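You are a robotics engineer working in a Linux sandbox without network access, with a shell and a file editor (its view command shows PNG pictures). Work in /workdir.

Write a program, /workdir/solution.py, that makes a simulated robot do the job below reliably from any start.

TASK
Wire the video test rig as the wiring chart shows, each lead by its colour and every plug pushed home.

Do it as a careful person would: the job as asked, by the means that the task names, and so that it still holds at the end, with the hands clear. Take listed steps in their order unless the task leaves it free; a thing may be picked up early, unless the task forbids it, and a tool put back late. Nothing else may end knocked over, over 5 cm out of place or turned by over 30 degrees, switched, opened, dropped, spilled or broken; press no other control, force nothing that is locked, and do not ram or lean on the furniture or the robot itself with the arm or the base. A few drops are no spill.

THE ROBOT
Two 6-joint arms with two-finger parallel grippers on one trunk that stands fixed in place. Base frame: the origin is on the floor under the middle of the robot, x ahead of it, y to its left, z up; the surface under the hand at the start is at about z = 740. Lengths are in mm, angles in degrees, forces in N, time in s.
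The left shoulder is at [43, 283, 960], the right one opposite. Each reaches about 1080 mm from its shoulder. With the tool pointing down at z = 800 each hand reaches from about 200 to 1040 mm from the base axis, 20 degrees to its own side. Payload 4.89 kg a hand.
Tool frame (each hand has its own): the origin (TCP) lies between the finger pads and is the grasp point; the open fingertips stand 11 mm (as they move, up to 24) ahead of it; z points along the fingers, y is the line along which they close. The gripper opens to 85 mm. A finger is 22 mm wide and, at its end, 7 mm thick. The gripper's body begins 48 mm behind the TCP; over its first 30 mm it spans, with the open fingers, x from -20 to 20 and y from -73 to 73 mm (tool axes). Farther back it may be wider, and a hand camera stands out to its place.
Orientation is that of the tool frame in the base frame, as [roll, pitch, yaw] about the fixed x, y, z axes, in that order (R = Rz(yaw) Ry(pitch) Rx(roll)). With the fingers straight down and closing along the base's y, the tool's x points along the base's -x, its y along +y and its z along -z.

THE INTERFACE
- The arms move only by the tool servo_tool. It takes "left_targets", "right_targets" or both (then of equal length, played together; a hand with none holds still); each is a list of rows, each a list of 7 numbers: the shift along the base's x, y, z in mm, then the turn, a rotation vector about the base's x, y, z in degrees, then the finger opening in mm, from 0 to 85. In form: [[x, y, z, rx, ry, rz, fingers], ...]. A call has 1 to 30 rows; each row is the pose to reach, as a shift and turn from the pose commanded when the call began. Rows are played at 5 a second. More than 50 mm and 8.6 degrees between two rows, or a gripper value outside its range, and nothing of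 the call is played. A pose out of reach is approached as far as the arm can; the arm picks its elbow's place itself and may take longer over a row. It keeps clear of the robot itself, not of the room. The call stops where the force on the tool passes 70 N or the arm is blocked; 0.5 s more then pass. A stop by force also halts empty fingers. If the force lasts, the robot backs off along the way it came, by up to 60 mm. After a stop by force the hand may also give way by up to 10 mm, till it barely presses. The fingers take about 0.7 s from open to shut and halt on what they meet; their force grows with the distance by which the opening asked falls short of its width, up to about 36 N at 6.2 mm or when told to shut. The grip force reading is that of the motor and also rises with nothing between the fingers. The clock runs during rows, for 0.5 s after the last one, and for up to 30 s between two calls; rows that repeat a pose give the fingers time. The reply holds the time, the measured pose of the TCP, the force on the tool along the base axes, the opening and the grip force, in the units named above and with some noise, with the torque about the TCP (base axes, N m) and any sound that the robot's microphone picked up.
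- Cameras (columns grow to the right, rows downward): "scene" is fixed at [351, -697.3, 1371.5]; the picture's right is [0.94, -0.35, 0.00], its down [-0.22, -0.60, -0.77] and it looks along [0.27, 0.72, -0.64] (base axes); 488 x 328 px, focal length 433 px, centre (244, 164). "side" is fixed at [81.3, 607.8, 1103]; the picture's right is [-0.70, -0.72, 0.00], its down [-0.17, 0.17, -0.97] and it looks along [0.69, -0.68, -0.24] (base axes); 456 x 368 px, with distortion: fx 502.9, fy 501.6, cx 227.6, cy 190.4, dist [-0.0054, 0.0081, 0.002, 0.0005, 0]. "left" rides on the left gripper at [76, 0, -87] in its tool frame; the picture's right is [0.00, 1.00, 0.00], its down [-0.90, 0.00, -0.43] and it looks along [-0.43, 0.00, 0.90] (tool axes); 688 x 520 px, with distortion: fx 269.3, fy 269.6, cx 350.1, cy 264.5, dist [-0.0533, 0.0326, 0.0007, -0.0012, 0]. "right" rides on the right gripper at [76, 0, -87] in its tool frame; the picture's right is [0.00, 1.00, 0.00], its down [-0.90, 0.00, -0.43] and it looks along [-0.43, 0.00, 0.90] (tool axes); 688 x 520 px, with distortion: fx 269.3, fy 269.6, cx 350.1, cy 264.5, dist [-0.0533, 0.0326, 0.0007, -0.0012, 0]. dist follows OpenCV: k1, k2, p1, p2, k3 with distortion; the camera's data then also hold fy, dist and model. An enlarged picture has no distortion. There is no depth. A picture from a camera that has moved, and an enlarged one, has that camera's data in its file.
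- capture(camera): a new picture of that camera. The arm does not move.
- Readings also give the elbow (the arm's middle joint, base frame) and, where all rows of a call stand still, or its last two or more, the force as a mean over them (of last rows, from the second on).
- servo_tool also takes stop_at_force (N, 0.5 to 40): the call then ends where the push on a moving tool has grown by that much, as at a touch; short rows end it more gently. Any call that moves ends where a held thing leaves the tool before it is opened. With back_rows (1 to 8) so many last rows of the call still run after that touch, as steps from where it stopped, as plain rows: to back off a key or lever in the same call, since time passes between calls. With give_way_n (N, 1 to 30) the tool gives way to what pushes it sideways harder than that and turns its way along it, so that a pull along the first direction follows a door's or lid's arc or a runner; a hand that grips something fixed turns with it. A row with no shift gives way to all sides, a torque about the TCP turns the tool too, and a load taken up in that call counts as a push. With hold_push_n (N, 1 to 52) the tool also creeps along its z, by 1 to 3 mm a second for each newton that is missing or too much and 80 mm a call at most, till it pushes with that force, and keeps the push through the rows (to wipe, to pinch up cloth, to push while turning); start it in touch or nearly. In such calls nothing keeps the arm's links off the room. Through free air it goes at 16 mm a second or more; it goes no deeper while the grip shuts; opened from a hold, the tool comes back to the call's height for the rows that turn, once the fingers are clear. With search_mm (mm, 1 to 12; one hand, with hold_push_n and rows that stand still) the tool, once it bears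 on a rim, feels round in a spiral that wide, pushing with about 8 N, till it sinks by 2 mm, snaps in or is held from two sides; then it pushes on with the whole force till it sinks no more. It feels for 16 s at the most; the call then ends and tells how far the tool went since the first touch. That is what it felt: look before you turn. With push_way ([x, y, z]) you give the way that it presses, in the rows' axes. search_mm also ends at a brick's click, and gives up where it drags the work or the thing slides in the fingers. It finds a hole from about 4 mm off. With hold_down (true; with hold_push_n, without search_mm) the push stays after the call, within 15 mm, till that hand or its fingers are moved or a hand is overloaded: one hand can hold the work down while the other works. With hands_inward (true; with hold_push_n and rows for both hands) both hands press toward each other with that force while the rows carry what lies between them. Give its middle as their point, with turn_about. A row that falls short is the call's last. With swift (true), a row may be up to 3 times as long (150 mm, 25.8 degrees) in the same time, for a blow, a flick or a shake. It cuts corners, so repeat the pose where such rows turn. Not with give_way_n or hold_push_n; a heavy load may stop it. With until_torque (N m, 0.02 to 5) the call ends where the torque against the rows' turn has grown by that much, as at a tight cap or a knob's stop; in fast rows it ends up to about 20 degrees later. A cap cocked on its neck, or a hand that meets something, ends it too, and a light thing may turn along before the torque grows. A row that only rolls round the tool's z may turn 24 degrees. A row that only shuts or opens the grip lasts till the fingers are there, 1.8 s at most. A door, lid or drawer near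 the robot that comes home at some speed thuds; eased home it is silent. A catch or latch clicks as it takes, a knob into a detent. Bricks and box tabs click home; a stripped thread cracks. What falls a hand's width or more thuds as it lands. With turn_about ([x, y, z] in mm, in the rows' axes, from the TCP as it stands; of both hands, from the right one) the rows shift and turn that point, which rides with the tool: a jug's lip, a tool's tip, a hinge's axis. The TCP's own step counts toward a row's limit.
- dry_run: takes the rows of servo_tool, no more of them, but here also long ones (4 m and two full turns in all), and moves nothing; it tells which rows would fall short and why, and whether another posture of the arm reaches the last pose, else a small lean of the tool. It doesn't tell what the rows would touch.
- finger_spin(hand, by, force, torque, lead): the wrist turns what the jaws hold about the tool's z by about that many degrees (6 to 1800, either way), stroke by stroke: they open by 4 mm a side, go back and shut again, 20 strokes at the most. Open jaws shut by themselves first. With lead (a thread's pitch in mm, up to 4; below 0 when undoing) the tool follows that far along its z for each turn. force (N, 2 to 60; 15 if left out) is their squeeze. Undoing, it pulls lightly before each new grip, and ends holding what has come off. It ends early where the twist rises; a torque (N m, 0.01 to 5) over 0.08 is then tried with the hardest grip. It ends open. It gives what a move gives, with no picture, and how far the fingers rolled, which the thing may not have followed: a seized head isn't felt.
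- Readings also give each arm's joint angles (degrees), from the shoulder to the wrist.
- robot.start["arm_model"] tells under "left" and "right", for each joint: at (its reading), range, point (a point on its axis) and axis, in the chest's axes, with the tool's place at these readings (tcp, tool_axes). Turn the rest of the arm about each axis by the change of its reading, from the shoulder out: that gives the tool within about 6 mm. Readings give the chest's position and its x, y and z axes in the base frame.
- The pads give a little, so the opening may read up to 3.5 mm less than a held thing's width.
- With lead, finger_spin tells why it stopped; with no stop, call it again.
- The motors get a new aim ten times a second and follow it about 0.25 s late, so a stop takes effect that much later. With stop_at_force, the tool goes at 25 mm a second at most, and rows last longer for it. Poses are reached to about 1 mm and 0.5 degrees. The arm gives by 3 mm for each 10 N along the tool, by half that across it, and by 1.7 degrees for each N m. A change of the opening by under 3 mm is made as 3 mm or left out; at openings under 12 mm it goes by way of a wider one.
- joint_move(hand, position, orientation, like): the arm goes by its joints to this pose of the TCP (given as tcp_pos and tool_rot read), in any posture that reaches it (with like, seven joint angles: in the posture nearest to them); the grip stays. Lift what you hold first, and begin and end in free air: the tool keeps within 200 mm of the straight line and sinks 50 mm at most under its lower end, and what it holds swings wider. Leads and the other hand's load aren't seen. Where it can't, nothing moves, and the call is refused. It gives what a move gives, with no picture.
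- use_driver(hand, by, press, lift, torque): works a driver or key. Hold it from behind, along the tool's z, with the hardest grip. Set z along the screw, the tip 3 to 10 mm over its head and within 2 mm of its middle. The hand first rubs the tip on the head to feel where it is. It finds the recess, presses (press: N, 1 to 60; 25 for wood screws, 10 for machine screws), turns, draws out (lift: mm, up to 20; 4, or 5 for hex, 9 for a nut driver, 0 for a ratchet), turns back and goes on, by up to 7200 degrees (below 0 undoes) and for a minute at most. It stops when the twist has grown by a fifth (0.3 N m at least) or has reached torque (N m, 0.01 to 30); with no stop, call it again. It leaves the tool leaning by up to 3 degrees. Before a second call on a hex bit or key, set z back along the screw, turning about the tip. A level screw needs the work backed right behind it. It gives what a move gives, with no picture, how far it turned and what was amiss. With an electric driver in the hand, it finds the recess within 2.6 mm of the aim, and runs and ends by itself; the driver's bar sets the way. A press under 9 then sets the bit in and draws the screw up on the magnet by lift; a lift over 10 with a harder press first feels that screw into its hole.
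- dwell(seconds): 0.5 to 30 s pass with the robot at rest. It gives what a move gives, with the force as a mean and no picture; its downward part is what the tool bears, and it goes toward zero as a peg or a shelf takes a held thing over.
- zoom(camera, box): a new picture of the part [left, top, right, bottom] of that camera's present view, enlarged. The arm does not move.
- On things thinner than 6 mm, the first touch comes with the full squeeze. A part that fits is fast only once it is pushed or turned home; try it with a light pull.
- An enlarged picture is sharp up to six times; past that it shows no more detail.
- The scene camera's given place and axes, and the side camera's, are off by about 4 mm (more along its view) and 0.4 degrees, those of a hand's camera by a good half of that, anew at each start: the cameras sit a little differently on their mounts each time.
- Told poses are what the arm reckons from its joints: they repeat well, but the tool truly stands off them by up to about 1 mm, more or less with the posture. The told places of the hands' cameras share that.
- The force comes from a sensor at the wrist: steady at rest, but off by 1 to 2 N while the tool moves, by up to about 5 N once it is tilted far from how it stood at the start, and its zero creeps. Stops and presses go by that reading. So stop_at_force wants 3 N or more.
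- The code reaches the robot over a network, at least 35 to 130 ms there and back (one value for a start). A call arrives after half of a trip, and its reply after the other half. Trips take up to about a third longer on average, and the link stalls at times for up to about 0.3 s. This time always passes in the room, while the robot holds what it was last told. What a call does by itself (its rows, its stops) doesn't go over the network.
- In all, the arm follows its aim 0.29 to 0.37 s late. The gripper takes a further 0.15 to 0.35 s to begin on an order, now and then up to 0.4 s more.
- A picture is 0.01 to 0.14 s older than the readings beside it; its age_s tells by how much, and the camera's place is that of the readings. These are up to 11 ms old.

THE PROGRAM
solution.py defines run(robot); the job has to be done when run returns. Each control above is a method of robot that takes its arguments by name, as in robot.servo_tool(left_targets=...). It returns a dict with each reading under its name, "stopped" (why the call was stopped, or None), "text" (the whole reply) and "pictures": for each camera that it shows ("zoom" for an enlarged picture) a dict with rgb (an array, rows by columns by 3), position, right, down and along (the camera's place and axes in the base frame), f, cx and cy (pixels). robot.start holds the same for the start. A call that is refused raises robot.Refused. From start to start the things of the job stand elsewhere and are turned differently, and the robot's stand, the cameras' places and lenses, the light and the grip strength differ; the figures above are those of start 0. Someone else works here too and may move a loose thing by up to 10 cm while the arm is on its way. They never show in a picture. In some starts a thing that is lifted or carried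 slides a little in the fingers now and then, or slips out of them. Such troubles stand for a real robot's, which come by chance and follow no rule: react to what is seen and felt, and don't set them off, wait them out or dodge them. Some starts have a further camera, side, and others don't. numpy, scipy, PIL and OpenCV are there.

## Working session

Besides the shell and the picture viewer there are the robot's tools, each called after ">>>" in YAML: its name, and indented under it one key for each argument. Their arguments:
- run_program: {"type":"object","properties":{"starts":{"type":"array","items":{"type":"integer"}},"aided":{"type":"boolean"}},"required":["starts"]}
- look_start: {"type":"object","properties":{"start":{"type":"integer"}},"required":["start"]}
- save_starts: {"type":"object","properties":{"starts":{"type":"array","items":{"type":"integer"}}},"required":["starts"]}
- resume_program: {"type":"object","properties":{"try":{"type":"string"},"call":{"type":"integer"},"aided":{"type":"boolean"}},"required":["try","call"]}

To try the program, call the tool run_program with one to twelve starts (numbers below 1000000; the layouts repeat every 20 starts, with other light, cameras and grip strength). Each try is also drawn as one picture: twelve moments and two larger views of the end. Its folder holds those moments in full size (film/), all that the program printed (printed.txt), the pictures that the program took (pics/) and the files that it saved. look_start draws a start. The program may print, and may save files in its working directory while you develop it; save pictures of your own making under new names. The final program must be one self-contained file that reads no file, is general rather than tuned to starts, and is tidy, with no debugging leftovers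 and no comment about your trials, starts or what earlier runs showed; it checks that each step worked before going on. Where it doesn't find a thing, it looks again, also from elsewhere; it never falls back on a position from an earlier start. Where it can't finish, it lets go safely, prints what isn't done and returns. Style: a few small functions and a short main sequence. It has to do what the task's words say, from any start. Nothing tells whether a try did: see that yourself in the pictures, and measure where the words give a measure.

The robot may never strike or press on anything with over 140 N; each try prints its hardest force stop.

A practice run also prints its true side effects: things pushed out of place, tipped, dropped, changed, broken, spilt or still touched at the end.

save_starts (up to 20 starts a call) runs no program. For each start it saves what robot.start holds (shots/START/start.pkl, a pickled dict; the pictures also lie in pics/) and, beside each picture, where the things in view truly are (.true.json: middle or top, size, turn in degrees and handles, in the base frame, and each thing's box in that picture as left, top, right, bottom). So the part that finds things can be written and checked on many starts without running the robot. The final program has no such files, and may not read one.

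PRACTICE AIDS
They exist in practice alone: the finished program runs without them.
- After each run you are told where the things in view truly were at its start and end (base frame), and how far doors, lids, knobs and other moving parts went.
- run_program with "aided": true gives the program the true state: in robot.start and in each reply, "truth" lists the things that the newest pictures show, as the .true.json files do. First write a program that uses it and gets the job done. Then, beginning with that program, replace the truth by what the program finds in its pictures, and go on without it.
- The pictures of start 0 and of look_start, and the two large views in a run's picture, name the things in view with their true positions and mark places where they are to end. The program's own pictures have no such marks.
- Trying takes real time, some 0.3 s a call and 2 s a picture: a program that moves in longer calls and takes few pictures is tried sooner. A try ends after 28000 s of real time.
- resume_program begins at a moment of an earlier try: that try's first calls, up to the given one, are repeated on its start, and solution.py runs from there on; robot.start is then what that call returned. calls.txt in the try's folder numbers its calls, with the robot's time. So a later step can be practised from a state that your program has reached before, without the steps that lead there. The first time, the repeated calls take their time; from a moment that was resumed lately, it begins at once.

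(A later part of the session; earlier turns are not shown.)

View /workdir/runs/013_start16/film.png

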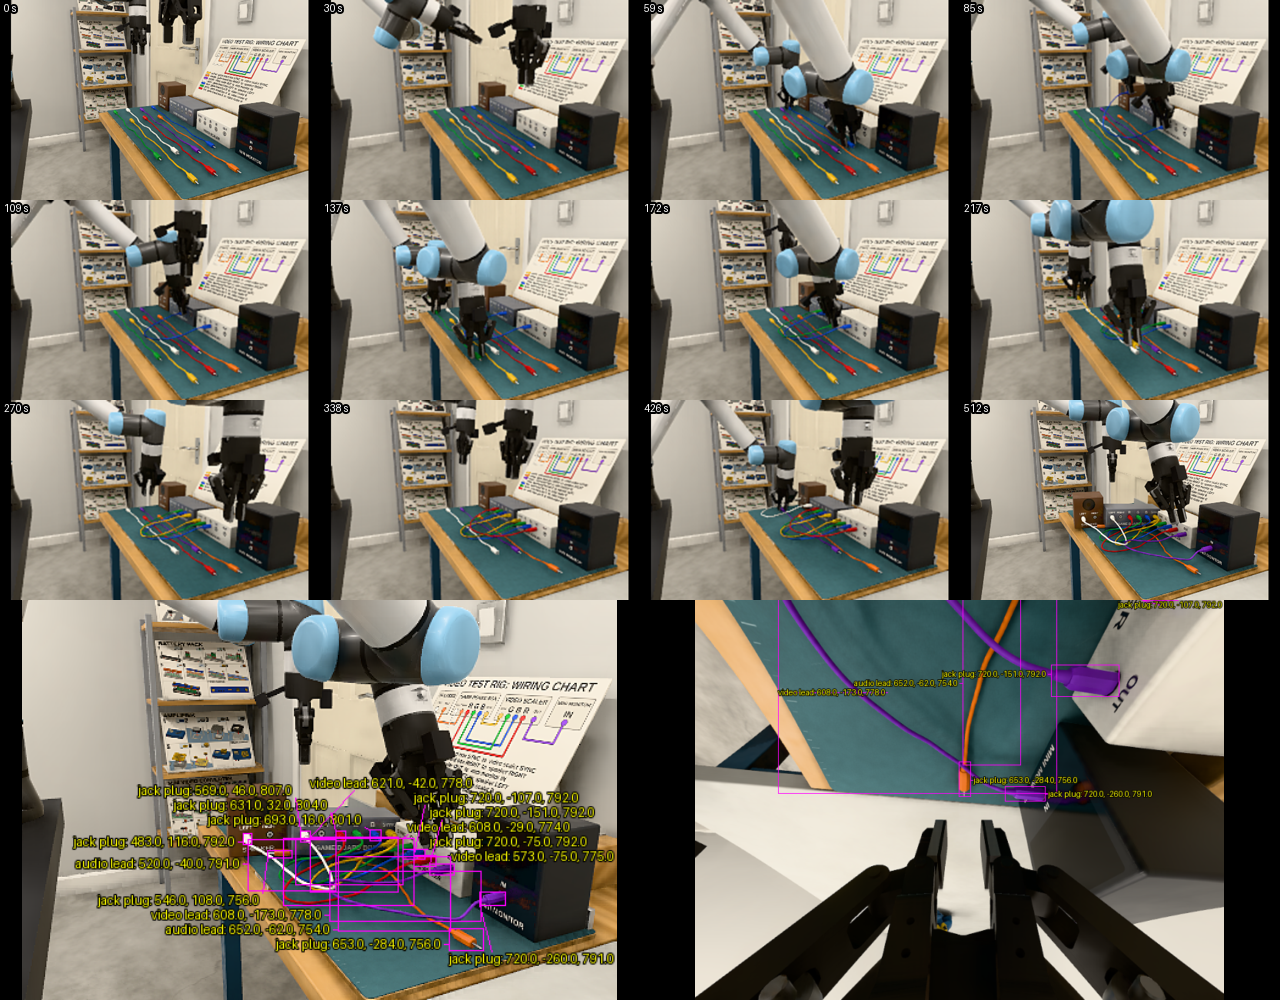

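```bash
cd /workdir && ls && cat p1.py p2.py
```

```text
dbg.py
geo.py
hook.py
lib0.py
lib1.py
mk.sh
mm.py
mont.py
p1.py
p2.py
p3.py
p4.py
pics
runs
sh.py
shots
show.py
solution.py
start0
t.py
tr.py
v
from dataclasses import dataclass
from itertools import combinations, product

import cv2
import numpy as np
from numpy.linalg import inv, norm
from scipy.spatial.transform import Rotation

HANDS = {"left": 1, "right": -1}      # and the sign of y on their side
UP = np.array([0.0, 0.0, 1.0])

# A plug's frame has its origin on the body's front face and x along the pin (mm).
PIN, BODY, RADIUS = 13.5, 30.0, 6.5
GRIP_AT = 16.0          # the fingers' middle, behind the front face
HOLE, RING = 2.1, 5.6    # radii of a socket's hole and of its bright ring
SOCKET_HEIGHT = 40.0    # above the mat
OPEN = 22.0             # finger opening that straddles one plug
TIP = 24.1              # fingertips ahead of the TCP at that opening
HUES = {"red": (1, 12), "orange": (24, 11), "yellow": (46, 11),      # middle and half range (degrees)
        "green": (132, 22), "blue": (221, 18), "purple": (274, 26)}
COLOURS = [*HUES, "white"]


# ---------------------------------------------------------------- geometry

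def frame(point=(0, 0, 0), yaw=0.0, lean=0.0, pitch=0.0):
    """Pose at a point, turned about z (yaw), then its own x (lean), then nose up (pitch)."""
    pose = np.eye(4)
    pose[:3, :3] = Rotation.from_euler("ZXY", [yaw, lean, -pitch], degrees=True).as_matrix()
    pose[:3, 3] = point
    return pose


def apply(pose, points):
    return np.asarray(points, float) @ pose[:3, :3].T + pose[:3, 3]


def grid(xs, ys):
    """Points of the xy plane: a row for each x, a column for each y."""
    return np.stack(np.meshgrid(xs, ys, [0.0], indexing="ij"), -1)[:, :, 0]


def distance(pose, other):
    return norm(pose[:3, 3] - other[:3, 3])


def yaw_of(pose):
    return np.degrees(np.arctan2(pose[1, 0], pose[0, 0]))


FINGERS_DOWN = np.diag([-1.0, 1.0, -1.0, 1.0])


def circle(x, radius, count=8):
    """Corners of a regular polygon round the x axis, with a flat side up."""
    angles = (np.arange(count) + 0.5) * 2 * np.pi / count
    reach = radius / np.cos(np.pi / count)
    return np.stack([np.full(count, x), reach * np.cos(angles), reach * np.sin(angles)], 1)


PLUG_BODY = np.vstack([circle(0, 5.5), circle(-1, RADIUS), circle(3 - BODY, RADIUS), circle(-BODY, 5.2)])
PLUG_TAIL = np.vstack([circle(-BODY, 3.9, 16), circle(-BODY - 10, 2.8, 16)])
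PLUG_PIN = np.vstack([circle(0, 1.65, 16), circle(PIN - 1.7, 1.65, 16), circle(PIN, 0.9, 16)])


# ---------------------------------------------------------------- pictures

class View:
    """A picture and the place of its camera."""

    def __init__(self, picture, position):
        self.rgb = np.ascontiguousarray(picture["rgb"])
        self.position = position
        self.axes = np.array([picture["right"], picture["down"], picture["along"]])
        self.focal, self.centre = picture["f"], np.array([picture["cx"], picture["cy"]])

    def project(self, points):
        local = (points - self.position) @ self.axes.T
        return self.centre + self.focal * local[..., :2] / np.maximum(local[..., 2:], 1.0)

    def flatten(self, pose, xs, ys):
        """The picture as laid onto the xy plane of a pose: a row for each x, a column for each y."""
        return sample(self.rgb, self.project(apply(pose, grid(xs, ys))))


def sample(image, pixels):
    return cv2.remap(image, pixels.astype(np.float32), None, cv2.INTER_LINEAR, borderMode=cv2.BORDER_REPLICATE)


def brightness(rgb):
    return np.log(rgb.mean(2, dtype=np.float32) + 12)


def ramp(values, zero, one):
    return np.clip((values - zero) / (one - zero), 0, 1)


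def likeness(rgb, colour):
    """0 to 1 for each pixel: how much it looks like a lead of that colour."""
    hue, saturation, value = cv2.split(cv2.cvtColor(rgb.astype(np.float32) / 255, cv2.COLOR_RGB2HSV))
    if colour == "white":
        return ramp(saturation, 0.36, 0.2) * ramp(value, 0.42, 0.75)
    if colour == "mat":
        return ramp(abs(hue - 178), 30, 24) * ramp(saturation, 0.15, 0.25) * ramp(value, 0.1, 0.2)
    middle, reach = HUES[colour]
    off = np.abs((hue - middle + 180) % 360 - 180)
    return ramp(off, reach + 3, reach - 3) * ramp(saturation, 0.25, 0.48) * ramp(value, 0.12, 0.27)


def outline(view, pose, solids):
    """Points on the joint outline of convex solids, and the outward normals there in the picture."""
    pixels = [view.project(apply(pose, solid)).astype(np.float32) for solid in solids]
    hulls = [cv2.convexHull(p, returnPoints=False)[:, 0] for p in pixels]
    points, normals = [], []
    for solid, flat, hull in zip(solids, pixels, hulls):
        others = [p[h] for p, h in zip(pixels, hulls) if p is not flat]
        for a, b in zip(hull, np.roll(hull, -1)):
            side = flat[b] - flat[a]
            count = int(np.ceil(norm(side) / 8))
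            for t in (np.arange(count) + 0.5) / count:
                if all(cv2.pointPolygonTest(o, (flat[a] + t * side).tolist(), False) < 0 for o in others):
                    points.append(solid[a] + t * (solid[b] - solid[a]))
                    normals.append(np.array([side[1], -side[0]]) / norm(side))
    return np.array(points), np.array(normals)


def fit(view, image, pose, edges, spread, blur=1.6):
    """Shift and turn a model till the image is brightest inside its edges against outside them.

    spread is the doubt along and about the model's own axes (mm, degrees).
    Returns the best pose and the mean contrast across the edges.
    """
    points, normals = edges
    spread = np.array(spread, float) + 1e-6
    mean, cover = np.zeros(6), np.diag(spread ** 2)
    rng = np.random.default_rng(0)
    pixels_per_mm = view.focal / norm(pose[:3, 3] - view.position)
    for width in np.geomspace(blur * pixels_per_mm, 1.6, 14):
        tries = rng.multivariate_normal(mean, cover, 900)
        turns = Rotation.from_rotvec(tries[:, 3:], degrees=True).as_matrix()
        pixels = view.project(apply(pose, points @ turns.transpose(0, 2, 1) + tries[:, None, :3]))
        soft = cv2.GaussianBlur(image, (0, 0), width / 1.5)
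        step = sample(soft, pixels - width * normals) - sample(soft, pixels + width * normals)
        contrast = (np.clip(step, -0.6, 0.6) if image.ndim == 2 else np.sqrt(norm(step, axis=2))).mean(1)
        best = np.argsort(0.001 * ((tries / spread) ** 2).sum(1) - contrast)[:45]
        mean, cover = tries[best].mean(0), 2.0 * np.cov(tries[best].T)
    change = np.eye(4)
    change[:3, :3], change[:3, 3] = Rotation.from_rotvec(mean[3:], degrees=True).as_matrix(), mean[:3]
    return pose @ change, contrast[best].mean()


def pad_offset(view, tool, gap):
    """How far the pads' light side faces appear off their true place in the tool frame."""
    faces = [np.array([[11, side * (gap / 2 + y), z] for y in (1.5, 6.5) for z in (-10.9, 23.0)])
             for side in (-1, 1)]
    points, normals = outline(view, tool, faces)
    clear = points[:, 2] < 13          # nearer the tips, the background borders on the faces
    seen, contrast = fit(view, brightness(view.rgb), tool, (points[clear], normals[clear]), (3, 3, 3, 0, 0, 0))
    return (inv(tool) @ seen)[:3, 3], contrast


# ---------------------------------------------------------------- the robot

class Arms:
    """Both hands: moves to absolute poses, and pictures from their calibrated cameras."""

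    def __init__(self, robot):
        self.robot, self.reply, self.snaps = robot, robot.start, 0
        self.gap = dict.fromkeys(HANDS, OPEN)
        self.lens, self.mount, self.base = {}, {}, {}
        for hand in HANDS:
            picture, into_tool = robot.start["pictures"][hand], inv(self.pose(hand))
            self.mount[hand] = apply(into_tool, picture["position"])
            axes = np.array([picture["right"], picture["down"], picture["along"]]) @ into_tool[:3, :3].T
            self.lens[hand] = axes, picture["f"], np.array([picture["cx"], picture["cy"]]), picture["rgb"].shape
            self.base[hand] = np.array(robot.start["arm_model"][hand]["point"][0])

    def pose(self, hand):
        pose = frame(self.reply[hand + "_tcp_pos"])
        pose[:3, :3] = Rotation.from_euler("xyz", self.reply[hand + "_tool_rot"], degrees=True).as_matrix()
        return pose

    def coordinates(self, hand, pose):
        """Position and angles of a tool pose, its yaw within the turn that the wrist allows."""
        yaw, lean, pitch = Rotation.from_matrix((pose @ FINGERS_DOWN)[:3, :3]).as_euler("ZXY", degrees=True)
        out = pose[:3, 3] - self.base[hand]
        middle = np.degrees(np.arctan2(out[1], out[0])) + np.copysign(12, self.base[hand][1])
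        return np.array([*pose[:3, 3], middle + (yaw - middle + 180) % 360 - 180, lean, -pitch])

    def paths(self, goals, step, turn=8):
        """For each hand, equally many poses from where it is to its goal."""
        ends = {h: (self.coordinates(h, self.pose(h)), self.coordinates(h, g)) for h, g in goals.items()}
        count = int(max(max(norm((b - a)[:3]) / step, np.abs(b - a)[3:].sum() / turn)
                        for a, b in ends.values())) + 1
        return {h: [frame(c[:3], *c[3:]) @ FINGERS_DOWN for c in np.linspace(a, b, count + 1)]
                for h, (a, b) in ends.items()}

    def rows(self, hand, path):
        """The later poses of a path as rows from its first."""
        turns = [Rotation.from_matrix(p[:3, :3] @ path[0][:3, :3].T).as_rotvec(degrees=True) for p in path]
        return [np.r_[p[:3, 3] - path[0][:3, 3], turn, self.gap[hand]].tolist() for p, turn in zip(path, turns)][1:]

    def servo(self, **arguments):
        """Plays rows, counts the snaps that were heard, and tells whether the call was stopped."""
        self.reply = self.robot.servo_tool(**arguments)
        self.snaps += "snap" in self.reply["text"]
        return bool(self.reply["stopped"])

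    def move(self, goals, step=40):
        """Moves the hands together, step mm a row at most. Tells whether they got there."""
        paths = self.paths(goals, step)
        for first in range(0, len(next(iter(paths.values()))) - 1, 20):
            rows = {h + "_targets": self.rows(h, path[first:first + 21]) for h, path in paths.items()}
            if self.servo(**{name: r + r[-1:] for name, r in rows.items()}):
                return False
        return all(norm((self.pose(h) - goal)[:3, 3]) < 5 for h, goal in goals.items())

    def shift(self, hand, by, step=10, **options):
        """A straight move from the commanded pose. Tells whether it was stopped."""
        count = int(norm(by) / step) + 1
        rows = [np.r_[np.multiply(by, k / count), 0, 0, 0, self.gap[hand]].tolist() for k in range(1, count + 1)]
        return self.servo(**{hand + "_targets": rows + rows[-1:]}, **options)

    def grip(self, hands, gap):
        self.gap.update(dict.fromkeys(hands, gap))
        self.servo(**{h + "_targets": [[0, 0, 0, 0, 0, 0, gap]] * 3 for h in hands})

    def holds(self, hand):
        return self.gap[hand] == 0 and abs(self.reply[hand + "_finger_gap"] - 2 * RADIUS) < 2

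    def reaches(self, hand, goal):
        path = self.paths({hand: goal}, 400, 60)[hand]
        return "short" not in self.robot.dry_run(**{hand + "_targets": self.rows(hand, path)})["text"]

    def look(self, hand, point, width):
        """An enlarged picture round a point, width pixels of the full picture wide."""
        tool = self.pose(hand)
        axes, focal, centre, shape = self.lens[hand]
        local = axes @ (apply(inv(tool), point) - self.mount[hand])
        half = np.array([width, width * shape[0] / shape[1]]) / 2
        middle = np.clip(centre + focal * local[:2] / local[2], half, np.array(shape[1::-1]) - half)
        box = np.r_[middle - half, middle + half].round().astype(int).tolist()
        picture = self.robot.zoom(camera=hand, box=box)["pictures"]["zoom"]
        return View(picture, apply(tool, self.mount[hand]))

    def calibrate(self, hand):
        """Corrects the camera's place on the hand from where it sees the finger pads."""
        tool = self.pose(hand)
        view = self.look(hand, apply(tool, (11, 0, 4)), 130)
        for _ in range(2):
            offset, contrast = pad_offset(view, tool, self.reply[hand + "_finger_gap"])
            if contrast < 0.2:
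                return False
            self.mount[hand] = self.mount[hand] - offset
            view.position = apply(tool, self.mount[hand])
        return True
```

```bash
cd /workdir && cat p3.py p4.py hook.py mk.sh
```

```text
# ---------------------------------------------------------------- finding things

def distinct(finds, apart):
    """Of (score, pose) pairs, the best ones that lie apart from each other."""
    kept = []
    for score, pose in sorted(finds, key=lambda find: -find[0]):
        if all(distance(pose, other) > apart for _, other in kept):
            kept.append((score, pose))
    return kept


def mat_area(view):
    """1 for the pixels within the mat's outline, else 0."""
    bare = cv2.morphologyEx((likeness(view.rgb, "mat") > 0.5).astype(np.uint8), cv2.MORPH_OPEN, np.ones((5, 5)))
    patches = cv2.findContours(bare, cv2.RETR_EXTERNAL, cv2.CHAIN_APPROX_SIMPLE)[0]
    patches = [p for p in patches if cv2.contourArea(p) > 0.01 * bare.size]
    return cv2.fillConvexPoly(bare * 0, cv2.convexHull(np.vstack(patches)), 1) if patches else bare


# Round a plug's middle, seen from above: its two flanks, its tail, and the free room beside and before it.
ZONES = np.array([grid(np.linspace(*xs, 7), ys).reshape(-1, 3) for xs, ys in (
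    ((-13, 13), (3.2, 5.2)), ((-13, 13), (-3.2, -5.2)), ((-26, -17), (-2, 2)),
    ((-13, 13), (10, 13)), ((-13, 13), (-10, -13)), ((18, 25), (-3.5, 3.5)))])


def find_plugs(view, mat, colour, xs, ys):
    """Scores and middles of the plugs of a colour that lie within xs and ys of the mat's frame."""
    image = likeness(view.rgb, colour) * mat_area(view)
    spots = apply(mat, grid(np.arange(*xs, 1.5), np.arange(*ys, 1.5)) + UP * RADIUS)
    spots = spots[sample(cv2.blur(image, (5, 5)), view.project(spots)) > 0.6][:30000]
    finds = []
    for yaw in range(0, 360, 10) if len(spots) else ():
        pixels = view.project(spots[:, None] + apply(frame(yaw=yaw), ZONES.reshape(-1, 3)))
        left, right, tail, *room = sample(image, pixels).reshape(len(spots), len(ZONES), -1).mean(2).T
        scores = np.minimum(left, right) * (0.7 + 0.3 * tail) - 0.5 * np.max(room, 0)
        finds += [(score, frame(spot, yaw)) for score, spot in zip(scores[scores > 0.5], spots[scores > 0.5])]
    return distinct(finds, 28)


def fit_plug(view, colour, pose, spread):
    """The pose of a plug refined by its outline, and how clearly that shows."""
    return fit(view, likeness(view.rgb, colour), pose, outline(view, pose, [PLUG_BODY, PLUG_TAIL]), spread)


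def fit_held(view, colour, pose):
    """The same for a plug between the pads, which may have slid or tipped: by its colour, then by its edges."""
    def edges(*groups):
        points, normals = (np.vstack(parts) for parts in zip(*(outline(view, pose, solids) for solids in groups)))
        free = (abs(points[:, 1]) < RADIUS - 0.1) | (points[:, 0] < 4 - BODY)     # the pads mirror the rest
        return points[free], normals[free]

    pose, contrast = fit(view, likeness(view.rgb, colour), pose, edges([PLUG_BODY, PLUG_TAIL]), (4, 0.2, 0.5, 0, 3, 0))
    top, back = PLUG_BODY[PLUG_BODY[:, 2] > RADIUS - 0.1], PLUG_BODY[-8:]
    return fit(view, view.rgb / np.float32(255), pose, edges([PLUG_BODY, PLUG_TAIL, PLUG_PIN], [top], [back]),
               (1.5, 0.2, 1.0, 0, 2, 0.5), 0.6)[0], contrast


def find_sockets(view, rig, depths, ys):
    """Scores and poses of the empty sockets that face the robot, within depths and ys of the rig's frame."""
    zs, ys = np.arange(-7, 7.1, 0.5), np.arange(*ys, 0.5)
    radius = np.hypot(*np.meshgrid(zs, zs))
    pattern = cv2.GaussianBlur(((radius > HOLE) & (radius < RING)).astype(np.float32), (0, 0), 1)
    finds = []
    for depth in np.arange(*depths, 0.75):
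        strip = brightness(view.flatten(rig @ frame((depth, 0, SOCKET_HEIGHT), pitch=90), zs, ys))
        scores = cv2.matchTemplate(strip, pattern, cv2.TM_CCOEFF_NORMED, mask=(radius < RING + 1).astype(np.float32))[0]
        finds += [(score, rig @ frame((depth, y + 7, SOCKET_HEIGHT))) for score, y in zip(scores, ys) if 0.62 < score < 1]
    return distinct(finds, 28)


def fit_socket(view, pose, spread):
    """The pose of a socket refined by its ring and hole, and how clearly they show."""
    (ring, outward), (hole, inward) = (outline(view, pose, [circle(0, r, 16)]) for r in (RING, HOLE))
    return fit(view, brightness(view.rgb), pose, (np.vstack([ring, hole]), np.vstack([outward, -inward])), spread)


def chart_dots(view):
    """Columns and hues of the chart's row of coloured dots, from left to right, or None."""
    balanced = (cv2.blur(view.rgb, (3, 3)) / np.median(view.rgb, (0, 1))).astype(np.float32)
    chroma, hue = np.ptp(balanced, axis=2), (cv2.cvtColor(balanced, cv2.COLOR_RGB2HSV)[..., 0] + 30) % 360
    for least, size in product((0.2, 0.14), (9, 7, 11)):
        disc = cv2.getStructuringElement(cv2.MORPH_ELLIPSE, (size, size))
        strong = (chroma > np.maximum(least, cv2.dilate(chroma, disc) / 2)).astype(np.uint8)
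        boxes, middles = cv2.connectedComponentsWithStats(cv2.morphologyEx(strong, cv2.MORPH_OPEN, disc))[2:]
        dots = middles[boxes[:, 2:4].max(1) < 2.4 * size].round().astype(int)
        dots = max((dots[abs(dots[:, 1] - v) < size] for _, v in dots), key=len, default=[])
        if len(dots) == 2 * len(HUES):
            us, vs = dots[np.argsort(-dots[:, 0])].T
            if np.diff(np.sort(hue[vs, us]))[::2].max() < 12:
                return us, hue[vs, us]
    return None


def read_chart(columns, hues, ys):
    """The colour that the chart gives to each socket, whose places ys run from left to right, or None."""
    colours = [COLOURS[rank // 2] for rank in np.argsort(np.argsort(hues))]
    # White dots hardly show on the paper: they are the two that the drawing, made to scale, leaves over.
    misfit, white = min((np.polyfit(columns, np.delete(ys, pair), 1, full=True)[1][0], pair)
                        for pair in combinations(range(len(ys)), 2))
    for place in white:
        colours.insert(place, "white")
    return colours if misfit < len(columns) * 6 ** 2 else None


# ---------------------------------------------------------------- the survey
# The rig's frame lies on the mat below the row of sockets, with x into the boxes and y to the left.

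class Failure(Exception):
    """A step that the job can't do without has not worked."""


@dataclass
class Socket:
    pose: np.ndarray
    colour: str
    filled: bool = False


def look_both(arms, rig, place, pitch, aim):
    """Pictures from both hands, held at a place left of the rig's middle and at its mirror image."""
    arms.move({hand: rig @ frame(np.multiply(place, (1, side, 1)), pitch=pitch) @ FINGERS_DOWN
               for hand, side in HANDS.items()})
    return [arms.look(hand, apply(rig, np.multiply(aim, (1, side, 1))), 410) for hand, side in HANDS.items()]


def feel_mat(arms, rig, view):
    """The mat's height, by a light touch on its barest place."""
    xs, ys = np.arange(-200, -40), np.arange(0, 320)
    bare = np.pad(likeness(view.flatten(rig, xs, ys), "mat") > 0.5, 1).astype(np.uint8)
    i, j = np.unravel_index(cv2.distanceTransform(bare, cv2.DIST_L2, 5).argmax(), bare.shape)
    arms.move({"left": rig @ frame((xs[i - 1], ys[j - 1], TIP + 45)) @ FINGERS_DOWN})
    if not any(arms.shift("left", -40 * UP, 2, stop_at_force=4) for _ in range(3)):
        raise Failure("the mat was not felt")
    height = arms.pose("left")[2, 3] - TIP
    arms.shift("left", 100 * UP, 40)
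    return height


def find_mat(arms):
    """A first frame for the rig: on the mat, at the middle of the hindmost lead."""
    table = frame((0, 0, TABLE))
    for x, y in (640, 200), (540, 300), (740, 160):
        views = look_both(arms, table, (x, y, 460), 5, (x + 40, y - 30, 0))
        if not all([arms.calibrate(hand) for hand in HANDS]):
            continue
        leads = [distinct([find for view in views for find in find_plugs(view, table, colour, (300, 1100), (-650, 650))
                           if find[0] > 0.85], 50) for colour in COLOURS]
        ends = np.array([[pose[:3, 3] for _, pose in lead] for lead in leads if len(lead) == 2])
        if len(ends) >= 4:
            along = ends[:, 0] - ends[:, 1]
            rig = frame(yaw=np.degrees(np.median(np.arctan(-along[:, 0] / along[:, 1]))))
            middles = apply(inv(rig), ends.mean(1))
            rig = rig @ frame((middles[:, 0].max(), middles[:, 1].mean(), TABLE))
            rig[2, 3] = feel_mat(arms, rig, views[0])
            return rig
    raise Failure("the leads were not found")


def find_row(arms, mat):
    """The rig's frame and the poses of all sockets, from left to right."""
    finds = []
    for place in (-100, 170, 190), (-130, 230, 220), (-150, 120, 200):
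        for view in look_both(arms, mat, place, 25, (10, place[1], SOCKET_HEIGHT)):
            finds += find_sockets(view, mat, (-60, 120), (-420, 420))
        points = np.array([pose[:3, 3] for _, pose in distinct(finds, 28)[:2 * len(COLOURS)]])
        if len(points) == 2 * len(COLOURS):
            x, y, _ = apply(inv(mat), points).T
            slope, depth = np.polyfit(y, x, 1)
            middle = (y.max() + y.min()) / 2
            rig = mat @ frame((depth + slope * middle, middle, 0), -np.degrees(np.arctan(slope)))
            return rig, [frame(point, yaw_of(rig)) for point in points[np.argsort(-y)]]
    raise Failure("not all sockets were found")


def survey(arms):
    """The rig's frame, and its sockets with the colours that the chart gives them."""
    rig, poses = find_row(arms, find_mat(arms))
    for x, z in (-150, 330), (-200, 380), (-130, 280):
        arms.move({"left": rig @ frame((x, 30, z), pitch=62) @ FINGERS_DOWN,
                   "right": rig @ frame((-150, -280, 250)) @ FINGERS_DOWN})
        dots = chart_dots(arms.look("left", apply(rig, (200, 30, 260)), 330))
        colours = dots and read_chart(*dots, [(inv(rig) @ pose)[1, 3] for pose in poses])
        if colours:
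            return rig, [Socket(pose, colour) for pose, colour in zip(poses, colours)]
    raise Failure("the chart could not be read")


# ---------------------------------------------------------------- picking up

def clearance(tool, points):
    """About how far points stay from the open gripper and its camera."""
    x, y, z = apply(inv(tool), points).T
    height = TIP - z
    half_width = np.interp(height, (5, 7, 39, 48, 90, 100, 112), (18, 24.5, 24.5, 42, 65, 65, 42))
    half_depth = np.interp(height, (36, 40, 58, 62, 112, 120), (11, 16, 16, 20, 20, 38))
    gripper = np.max([abs(x) - half_depth, abs(y) - half_width, -height], 0)
    camera = np.max([abs(x - 48) - 48, abs(y) - 18, 100 - height], 0)
    return np.minimum(gripper, camera).min(initial=99)


def astride(plug, along, lean, pitch):
    """The tool pose with the open fingers on the mat on both sides of a plug, the raised one the nearer."""
    tips = plug @ frame((along - GRIP_AT, -lean / 8, 0), 0, lean, pitch)
    lowest = apply(tips, grid((-11, 11), (-18, 18)))[..., 2].min()
    return tips @ frame(UP * (TIP + (plug[2, 3] - RADIUS - lowest) / tips[2, 2])) @ FINGERS_DOWN


def plan_grasp(rig, plug, solid, cords):
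    """Where the fingers land, where they slide to before they shut, and where the plug then lies.

    Next to the boxes the hand lands leaning, and draws the plug out to where it can stand upright.
    Where a cord crosses the plug it lands beside that, and sweeps it off on its way along the plug.
    """
    def landing_cost(along, lean, pitch):
        tool = astride(plug, along, lean, pitch)
        return (0.03 * abs(along) + 0.2 * abs(lean) + 0.02 * abs(pitch - PITCH) + 0.005 * abs(lean * pitch)
                - min(clearance(tool, solid), 3) - 0.4 * min(clearance(tool, cords), 1))

    def drawn(by):
        return frame(-by * rig[:3, 0]) @ plug

    def grasp_cost(by, lean, pitch):
        return (0.1 * by + 0.1 * abs(lean) + 0.1 * abs(pitch - PITCH)
                - min(clearance(astride(drawn(by), 0, lean, pitch), solid), 4))

    landing = min(product(range(-30, 31, 5), range(-16, 17, 2), (PITCH, 25, 0, -15)), key=lambda o: landing_cost(*o))
    by, lean, pitch = min(product(range(0, 90, 3), (0, -3, 3), (PITCH, 10, 20)), key=lambda o: grasp_cost(*o))
    return astride(plug, *landing), astride(drawn(by), 0, lean, pitch), drawn(by)


def obstacles(view, rig, sockets, colour, plug):
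    """Points on the boxes' fronts and the plugs in them, and points on other leads round a plug."""
    wall = grid(np.arange(0, 160, 5), (inv(rig) @ plug)[1, 3] + np.arange(-120, 121, 5))
    solid = [apply(rig @ frame(pitch=90), wall.reshape(-1, 3))]
    solid += [apply(s.pose, circle(x, RADIUS)) for s in sockets if s.filled for x in range(-45, 0, 5)]
    xs, ys = np.arange(-50, 20), np.arange(-35, 36)
    flat = view.flatten(plug, xs, ys)
    others = cv2.blur(np.max([likeness(flat, c) for c in COLOURS if c != colour], 0), (3, 3)) > 0.7
    points = grid(xs, ys)[others]
    return np.vstack(solid), apply(plug, points[(abs(points[:, 1]) > 3)] - 2 * UP)


def hover(middle):
    """The tool pose that has the camera straight above a plug's middle."""
    return middle @ frame((70, 0, 180)) @ FINGERS_DOWN


def pick(arms, rig, sockets, colour, hand, middle):
    """Takes the plug below the hand. Returns its pose in the tool's frame, or None."""
    view = arms.look(hand, middle[:3, 3], 150)
    near = find_plugs(view, frame((*middle[:2, 3], rig[2, 3])), colour, (-35, 35), (-35, 35))
    if not near:
        return None
    plug, contrast = fit_plug(view, colour, near[0][1] @ frame((BODY / 2, 0, 0)), (2, 2, 0, 0, 0, 6))
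    if contrast < 0.35:
        return None
    landing, grasp, plug = plan_grasp(rig, plug, *obstacles(view, rig, sockets, colour, plug))
    if all(arms.move({hand: landing @ frame(-height * UP)}) for height in (110, 40)) and set_down(arms, hand, landing):
        if distance(landing, grasp) > 2:
            arms.move({hand: frame((arms.pose(hand)[2, 3] - landing[2, 3] + 0.5) * UP) @ grasp}, 3)
            set_down(arms, hand, grasp)
        arms.grip([hand], 0)
        if arms.holds(hand):
            tool = arms.pose(hand)
            x, _, z = apply(inv(tool) @ plug, (-GRIP_AT, 0, 0))
            pitch = np.degrees(np.arctan2(-tool[2, 0], -tool[2, 2]))
            return frame((x, 0, z)) @ FINGERS_DOWN @ frame(pitch=-pitch) @ frame((GRIP_AT, 0, 0))
        arms.grip([hand], OPEN)
    arms.shift(hand, -110 * arms.pose(hand)[:3, 2], 30)
    return None


def set_down(arms, hand, goal):
    """Lowers the fingers till they touch. Tells whether that was on the mat."""
    arms.shift(hand, (goal - arms.pose(hand))[:3, 3] + 4 * goal[:3, 2], 2, stop_at_force=4)
    return distance(goal, arms.pose(hand)) < 3.5


# ---------------------------------------------------------------- plugging in

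def before(socket, held, lean, gap, above=0):
    """The tool pose that has the held plug's tip a gap before a socket."""
    return socket.pose @ frame((-PIN - gap, 0, above), lean=lean) @ inv(held)


def line_up(arms, hand, held, socket, lean):
    """Measures the held plug and its socket in the same pictures. Returns the plug's pose in the hand."""
    for _ in range(4):
        arms.move({hand: before(socket, held, lean, STANDOFF)}, 20)
        tool = arms.pose(hand)
        plug, plug_contrast = fit_held(arms.look(hand, apply(tool @ held, (-17, 0, 0)), 160), socket.colour, tool @ held)
        ring, ring_contrast = fit_socket(arms.look(hand, socket.pose[:3, 3], 116), socket.pose, (2, 3, 1.5, 0, 0, 0))
        if min(plug_contrast, ring_contrast) > 0.25:
            held, socket.pose = inv(tool) @ plug, ring
            if abs((inv(ring) @ plug)[1, 3]) < 1.5:
                return held
    return None


def insert(arms, hand, held, socket, lean):
    """Pushes the held plug home. Tells whether it snapped in."""
    forward = socket.pose[:3, 0]
    for rise in 0, 0, 1.5, -1.5, 3, -3:
        held = line_up(arms, hand, held, socket, lean)
        if held is None:
            return False
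        for gap in 10, 6, 3:
            arms.move({hand: before(socket, held, lean, gap, rise)}, 5)
        snaps = arms.snaps
        arms.shift(hand, 14 * forward, 1, stop_at_force=8)
        depth = (inv(socket.pose) @ arms.pose(hand) @ held)[0, 3] + PIN
        if depth > 3:
            arms.shift(hand, (PIN + 8 - depth) * forward, 1, stop_at_force=22)
            return arms.snaps > snaps
        arms.shift(hand, -10 * forward)
    return False


def let_go(arms, hand):
    arms.grip([hand], 19)
    arms.shift(hand, -110 * arms.pose(hand)[:3, 2], 25)
    arms.gap[hand] = OPEN


def find_loose(arms, rig, colour, count):
    """The middles of up to count loose plugs of a colour, from left to right."""
    finds = []
    for place in (-130, 190, 250), (-60, 260, 300), (-170, 120, 300):
        for view in look_both(arms, rig, place, -5, (-140, place[1], 0)):
            finds += find_plugs(view, rig, colour, (-330, -14), (-420, 420))
        best = distinct(finds, 28)[:count]
        if len(best) == count and best[-1][0] > 0.65:
            break
    return sorted((pose for _, pose in best), key=lambda pose: -(inv(rig) @ pose)[1, 3])


def wire(arms, rig, sockets, colour):
    empty = [s for s in sockets if s.colour == colour and not s.filled]
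    middles = dict(zip(HANDS, find_loose(arms, rig, colour, len(empty))))
    goals = dict(zip(HANDS, empty))
    arms.move({hand: hover(middle) for hand, middle in middles.items()})
    held = {hand: pick(arms, rig, sockets, colour, hand, middle) for hand, middle in middles.items()}
    if any(h is None for h in held.values()):
        raise Failure("pick")
    arms.move({hand: frame(85 * UP) @ arms.pose(hand) for hand in held}, 20)
    if not all(arms.holds(hand) for hand in held):
        raise Failure("lift")
    back = max((inv(rig) @ arms.pose(hand) @ held[hand])[0, 3] for hand in held) + 250
    arms.move({hand: frame(15 * UP - back * rig[:3, 0]) @ arms.pose(hand) for hand in held}, 25)
    y = {hand: (inv(rig) @ goals[hand].pose)[1, 3] for hand in held}
    first, second = sorted(held, key=lambda hand: -HANDS[hand] * y[hand])
    wait = dict(y)
    wait[second] = y[first] + HANDS[second] * max(210, abs(y[first] - y[second]))
    leans = {hand: next((lean for lean in -HANDS[hand] * np.array([0, 8, 16, 24])
                         if arms.reaches(hand, before(goals[hand], held[hand], lean, -PIN - 10, 60))), 0) for hand in held}
    for x, z in (-190, 230), (-PIN - STANDOFF, 120):
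        arms.move({hand: rig @ frame((x, wait[hand], z), lean=leans[hand]) @ inv(held[hand]) for hand in held}, 30)
    for hand in first, second:
        arms.move({hand: before(goals[hand], held[hand], leans[hand], STANDOFF, 80)}, 30)
        goals[hand].filled = insert(arms, hand, held[hand], goals[hand], leans[hand])
        if not goals[hand].filled:
            raise Failure("insert")
        let_go(arms, hand)
        if hand == first:
            arms.move({hand: rig @ frame((-130, y[second] + HANDS[hand] * max(210, abs(y[first] - y[second])), 250)) @ FINGERS_DOWN})


STANDOFF = 18
PITCH = 14
TABLE = 745


def run(robot):
    arms = Arms(robot)
    rig, sockets = survey(arms)
    for colour in "blue", "green", "yellow", "red", "white", "purple", "orange":
        wire(arms, rig, sockets, colour)
    look_both(arms, rig, (-130, 190, 250), -5, (-140, 190, 0))


# ---- debugging hooks (development only)
import pickle, time, sys, traceback
np.set_printoptions(precision=1,suppress=True,linewidth=200)
LOG=[]; CTX={}
def _now(): return CTX['arms'].reply['time'] if 'arms' in CTX else 0
def say(*a): print('%5.0f'%_now(),*a)
def _rel(p): return inv(CTX['rig'])@p if 'rig' in CTX else p
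def _ang(p): y,l,q=Rotation.from_matrix(p[:3,:3]).as_euler('ZXY',degrees=True); return np.array([y,l,-q])
_init=Arms.__init__
def _i(self,robot): _init(self,robot); CTX['arms']=self
Arms.__init__=_i
_look=Arms.look
def _l(self,hand,point,width):
    v=_look(self,hand,point,width); v.n=len(LOG)
    LOG.append(dict(who=sys._getframe(1).f_code.co_name,hand=hand,tool=self.pose(hand),gap=self.reply[hand+'_finger_gap'],point=np.array(point),t=self.reply['time'],
        jpg=cv2.imencode('.png',v.rgb)[1],position=v.position.copy(),axes=v.axes,f=v.focal,c=v.centre,fits=[]))
    return v
Arms.look=_l
_servo=Arms.servo
def _s(self,**k):
    st=_servo(self,**k); r=self.reply; CTX['calls']=CTX.get('calls',0)+1
    f=sys._getframe(1); who=f.f_code.co_name
    while f.f_back and who in('_m','move','shift','grip','<genexpr>','<dictcomp>'): f=f.f_back; who=f.f_code.co_name
    hs=[h for h in HANDS if h+'_targets' in k]
    extra=[l[:110] for l in r['text'].split('\n') if not l.startswith(('left','right','chest','time')) and 'changed by as much' not in l]
    LOG.append(dict(who='servo',by=who,t=r['time'],tool={h:self.pose(h) for h in hs},F={h:r[h+'_ft_force'] for h in hs},stop=r['stopped'],extra=extra,sf=k.get('stop_at_force')))
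    big=max(norm(r[h+'_ft_force']) for h in hs)>7
    if extra or big or (k.get('stop_at_force') and who not in('feel_mat',)):
        say('  ',who,*['%s %s F%s g%.1f'%(h[0],_rel(self.pose(h))[:3,3] if who!='insert' else 'tip %s'%apply(inv(CTX['ring'])@self.pose(h)@CTX['held'],(PIN,0,0)),np.array(r[h+'_ft_force']),r[h+'_finger_gap']) for h in hs],'STOP' if st else '',*extra)
    return st
Arms.servo=_s
_move=Arms.move
def _m(self,goals,*a,**k):
    ok=_move(self,goals,*a,**k)
    if not ok: say('   MOVE SHORT in',sys._getframe(1).f_code.co_name,{h:(self.pose(h)-g)[:3,3] for h,g in goals.items()})
    return ok
Arms.move=_m
_fp=fit_plug
def fit_plug(view,colour,pose,spread):
    p,c=_fp(view,colour,pose,spread); d=inv(pose)@p
    LOG[view.n]['fits'].append(('plug',colour,pose,p,c))
    say('   #%d plug %s c%.2f d%s a%s at %s'%(view.n,colour,c,d[:3,3],_ang(d),_rel(p)[:3,3])); return p,c
_fh=fit_held
def fit_held(view,colour,pose):
    p,c=_fh(view,colour,pose); d=inv(pose)@p
    LOG[view.n]['fits'].append(('plug',colour,pose,p,c)); CTX['held']=inv(LOG[view.n]['tool'])@p
    say('   #%d held %s c%.2f d%s a%s'%(view.n,colour,c,d[:3,3],_ang(d))); return p,c
_fs=fit_socket
def fit_socket(view,pose,spread):
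    p,c=_fs(view,pose,spread); d=inv(pose)@p; CTX['ring']=p
    LOG[view.n]['fits'].append(('ring',None,pose,p,c))
    say('   #%d ring c%.2f d%s at %s'%(view.n,c,d[:3,3],_rel(p)[:3,3])); return p,c
_sv=survey
def survey(arms):
    rig,sockets=_sv(arms); CTX['rig']=rig; CTX['sockets']=sockets
    say('rig',rig[:3,3],'%.1f'%yaw_of(rig),arms.mount,''.join(s.colour[0] for s in sockets)); say(np.array([_rel(s.pose)[:2,3] for s in sockets]).T)
    LOG.append(dict(who='rig',rig=rig,sockets=[(s.pose.copy(),s.colour) for s in sockets],mount=dict(arms.mount))); return rig,sockets
_gr=plan_grasp
def plan_grasp(rig,plug,solid,cords):
    r=_gr(rig,plug,solid,cords)
    say('   plan',*['%s %s clear %.1f cords %.1f |'%((inv(plug)@t)[:2,3],_ang(inv(plug)@t@FINGERS_DOWN)[1:],clearance(t,solid),clearance(t,cords)) for t in r[:2]]); return r
def _trace(name):
    f=globals()[name]
    def g(*a,**k):
        say(name,*[x for x in a if isinstance(x,str)],*[x.colour for x in a if isinstance(x,Socket)],*[x for x in a if isinstance(x,(int,np.integer))])
        r=f(*a,**k)
        if r is None or r is False: say('  ->',name,r)
        return r
    globals()[name]=g
for _n in('wire','pick','insert'): _trace(_n)
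_run=run
def run(robot):
    try: _run(robot)
    except Exception: traceback.print_exc(file=sys.stdout)
    finally:
        say('END'); pickle.dump(LOG,open('log.pkl','wb'))
cd /workdir && cat p1.py p2.py p3.py p4.py hook.py > solution.py && python -c "import solution"
```

```bash
cd /workdir && cat dbg.py show.py; ls runs; ls runs/013_start16
```

```text
import pickle, glob, time
from PIL import Image
np.set_printoptions(precision=2,suppress=True,linewidth=200)
def T(pr):
    t=np.eye(4); t[:3,3]=pr[0]; t[:3,:3]=pr[1]; return t
def draw(view,pose,pts,col=(255,0,255),im=None):
    im=view.rgb.copy() if im is None else im
    for u,v in view.project(apply(pose,pts)): cv2.circle(im,(int(u*16),int(v*16)),20,col,-1,cv2.LINE_AA,4)
    return im
def montage(ims,cols,sc=1,rot=True,names=None,out='v/a.png'):
    o=[]
    for k,i in enumerate(ims):
        if i.dtype!=np.uint8: i=(np.clip(i,0,1)*255).astype(np.uint8)
        if i.ndim==2: i=np.dstack([i]*3)
        i=cv2.resize(np.ascontiguousarray(i[::-1,::-1] if rot else i),None,fx=sc,fy=sc,interpolation=cv2.INTER_AREA)
        if names: cv2.putText(i,str(names[k]),(3,14),0,0.5,(255,0,255),1)
        o.append(i)
    w=max(i.shape[1] for i in o); h=max(i.shape[0] for i in o)
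    M=np.zeros((h*((len(o)+cols-1)//cols),w*cols,3),np.uint8)
    for k,i in enumerate(o): M[(k//cols)*h:(k//cols)*h+i.shape[0],(k%cols)*w:(k%cols)*w+i.shape[1]]=i
    Image.fromarray(M).save(out)
def loadlog(run):
    L=pickle.load(open(sorted(glob.glob(f'runs/{run}*'))[-1]+'/log.pkl','rb'))
    for e in L:
        if 'jpg' in e: e['view']=View(dict(rgb=cv2.imdecode(e['jpg'],1),right=e['axes'][0],down=e['axes'][1],along=e['axes'][2],f=e['f'],cx=e['c'][0],cy=e['c'][1]),e['position'])
    return L
def overlay(e):
    im=e['view'].rgb.copy()
    for k,c,p0,p,con in e['fits']:
        pts=np.vstack([outline(e['view'],p,g)[0] for g in ([PLUG_BODY,PLUG_TAIL,PLUG_PIN],[PLUG_BODY[PLUG_BODY[:,2]>6.4]],[PLUG_BODY[-8:]])]) if k=='plug' else np.vstack([circle(0,RING,16),circle(0,HOLE,8)])
        draw(e['view'],p,pts,im=im)
    return im

def ang(p): y,l,q=Rotation.from_matrix(p[:3,:3]).as_euler('ZXY',degrees=True); return np.array([y,l,-q])
import sys
exec(open('p1.py').read()+open('p3.py').read()+open('dbg.py').read())
L=loadlog(sys.argv[1]); idx=[int(a) for a in sys.argv[2].split(',')]
cols=int(sys.argv[3]) if len(sys.argv)>3 else 2; sc=float(sys.argv[4]) if len(sys.argv)>4 else 0.9
montage([overlay(L[i]) for i in idx],cols,sc=sc,names=idx)
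002_start14
003_start16
004_start16
005_start16
006_start16
007_start17
008_start10
008_start2
008_start7
009_start16
010_start16
011_start16
012_start16
013_start16
calls.txt
film
film.png
log.pkl
pics
printed.txt
solution.py
```

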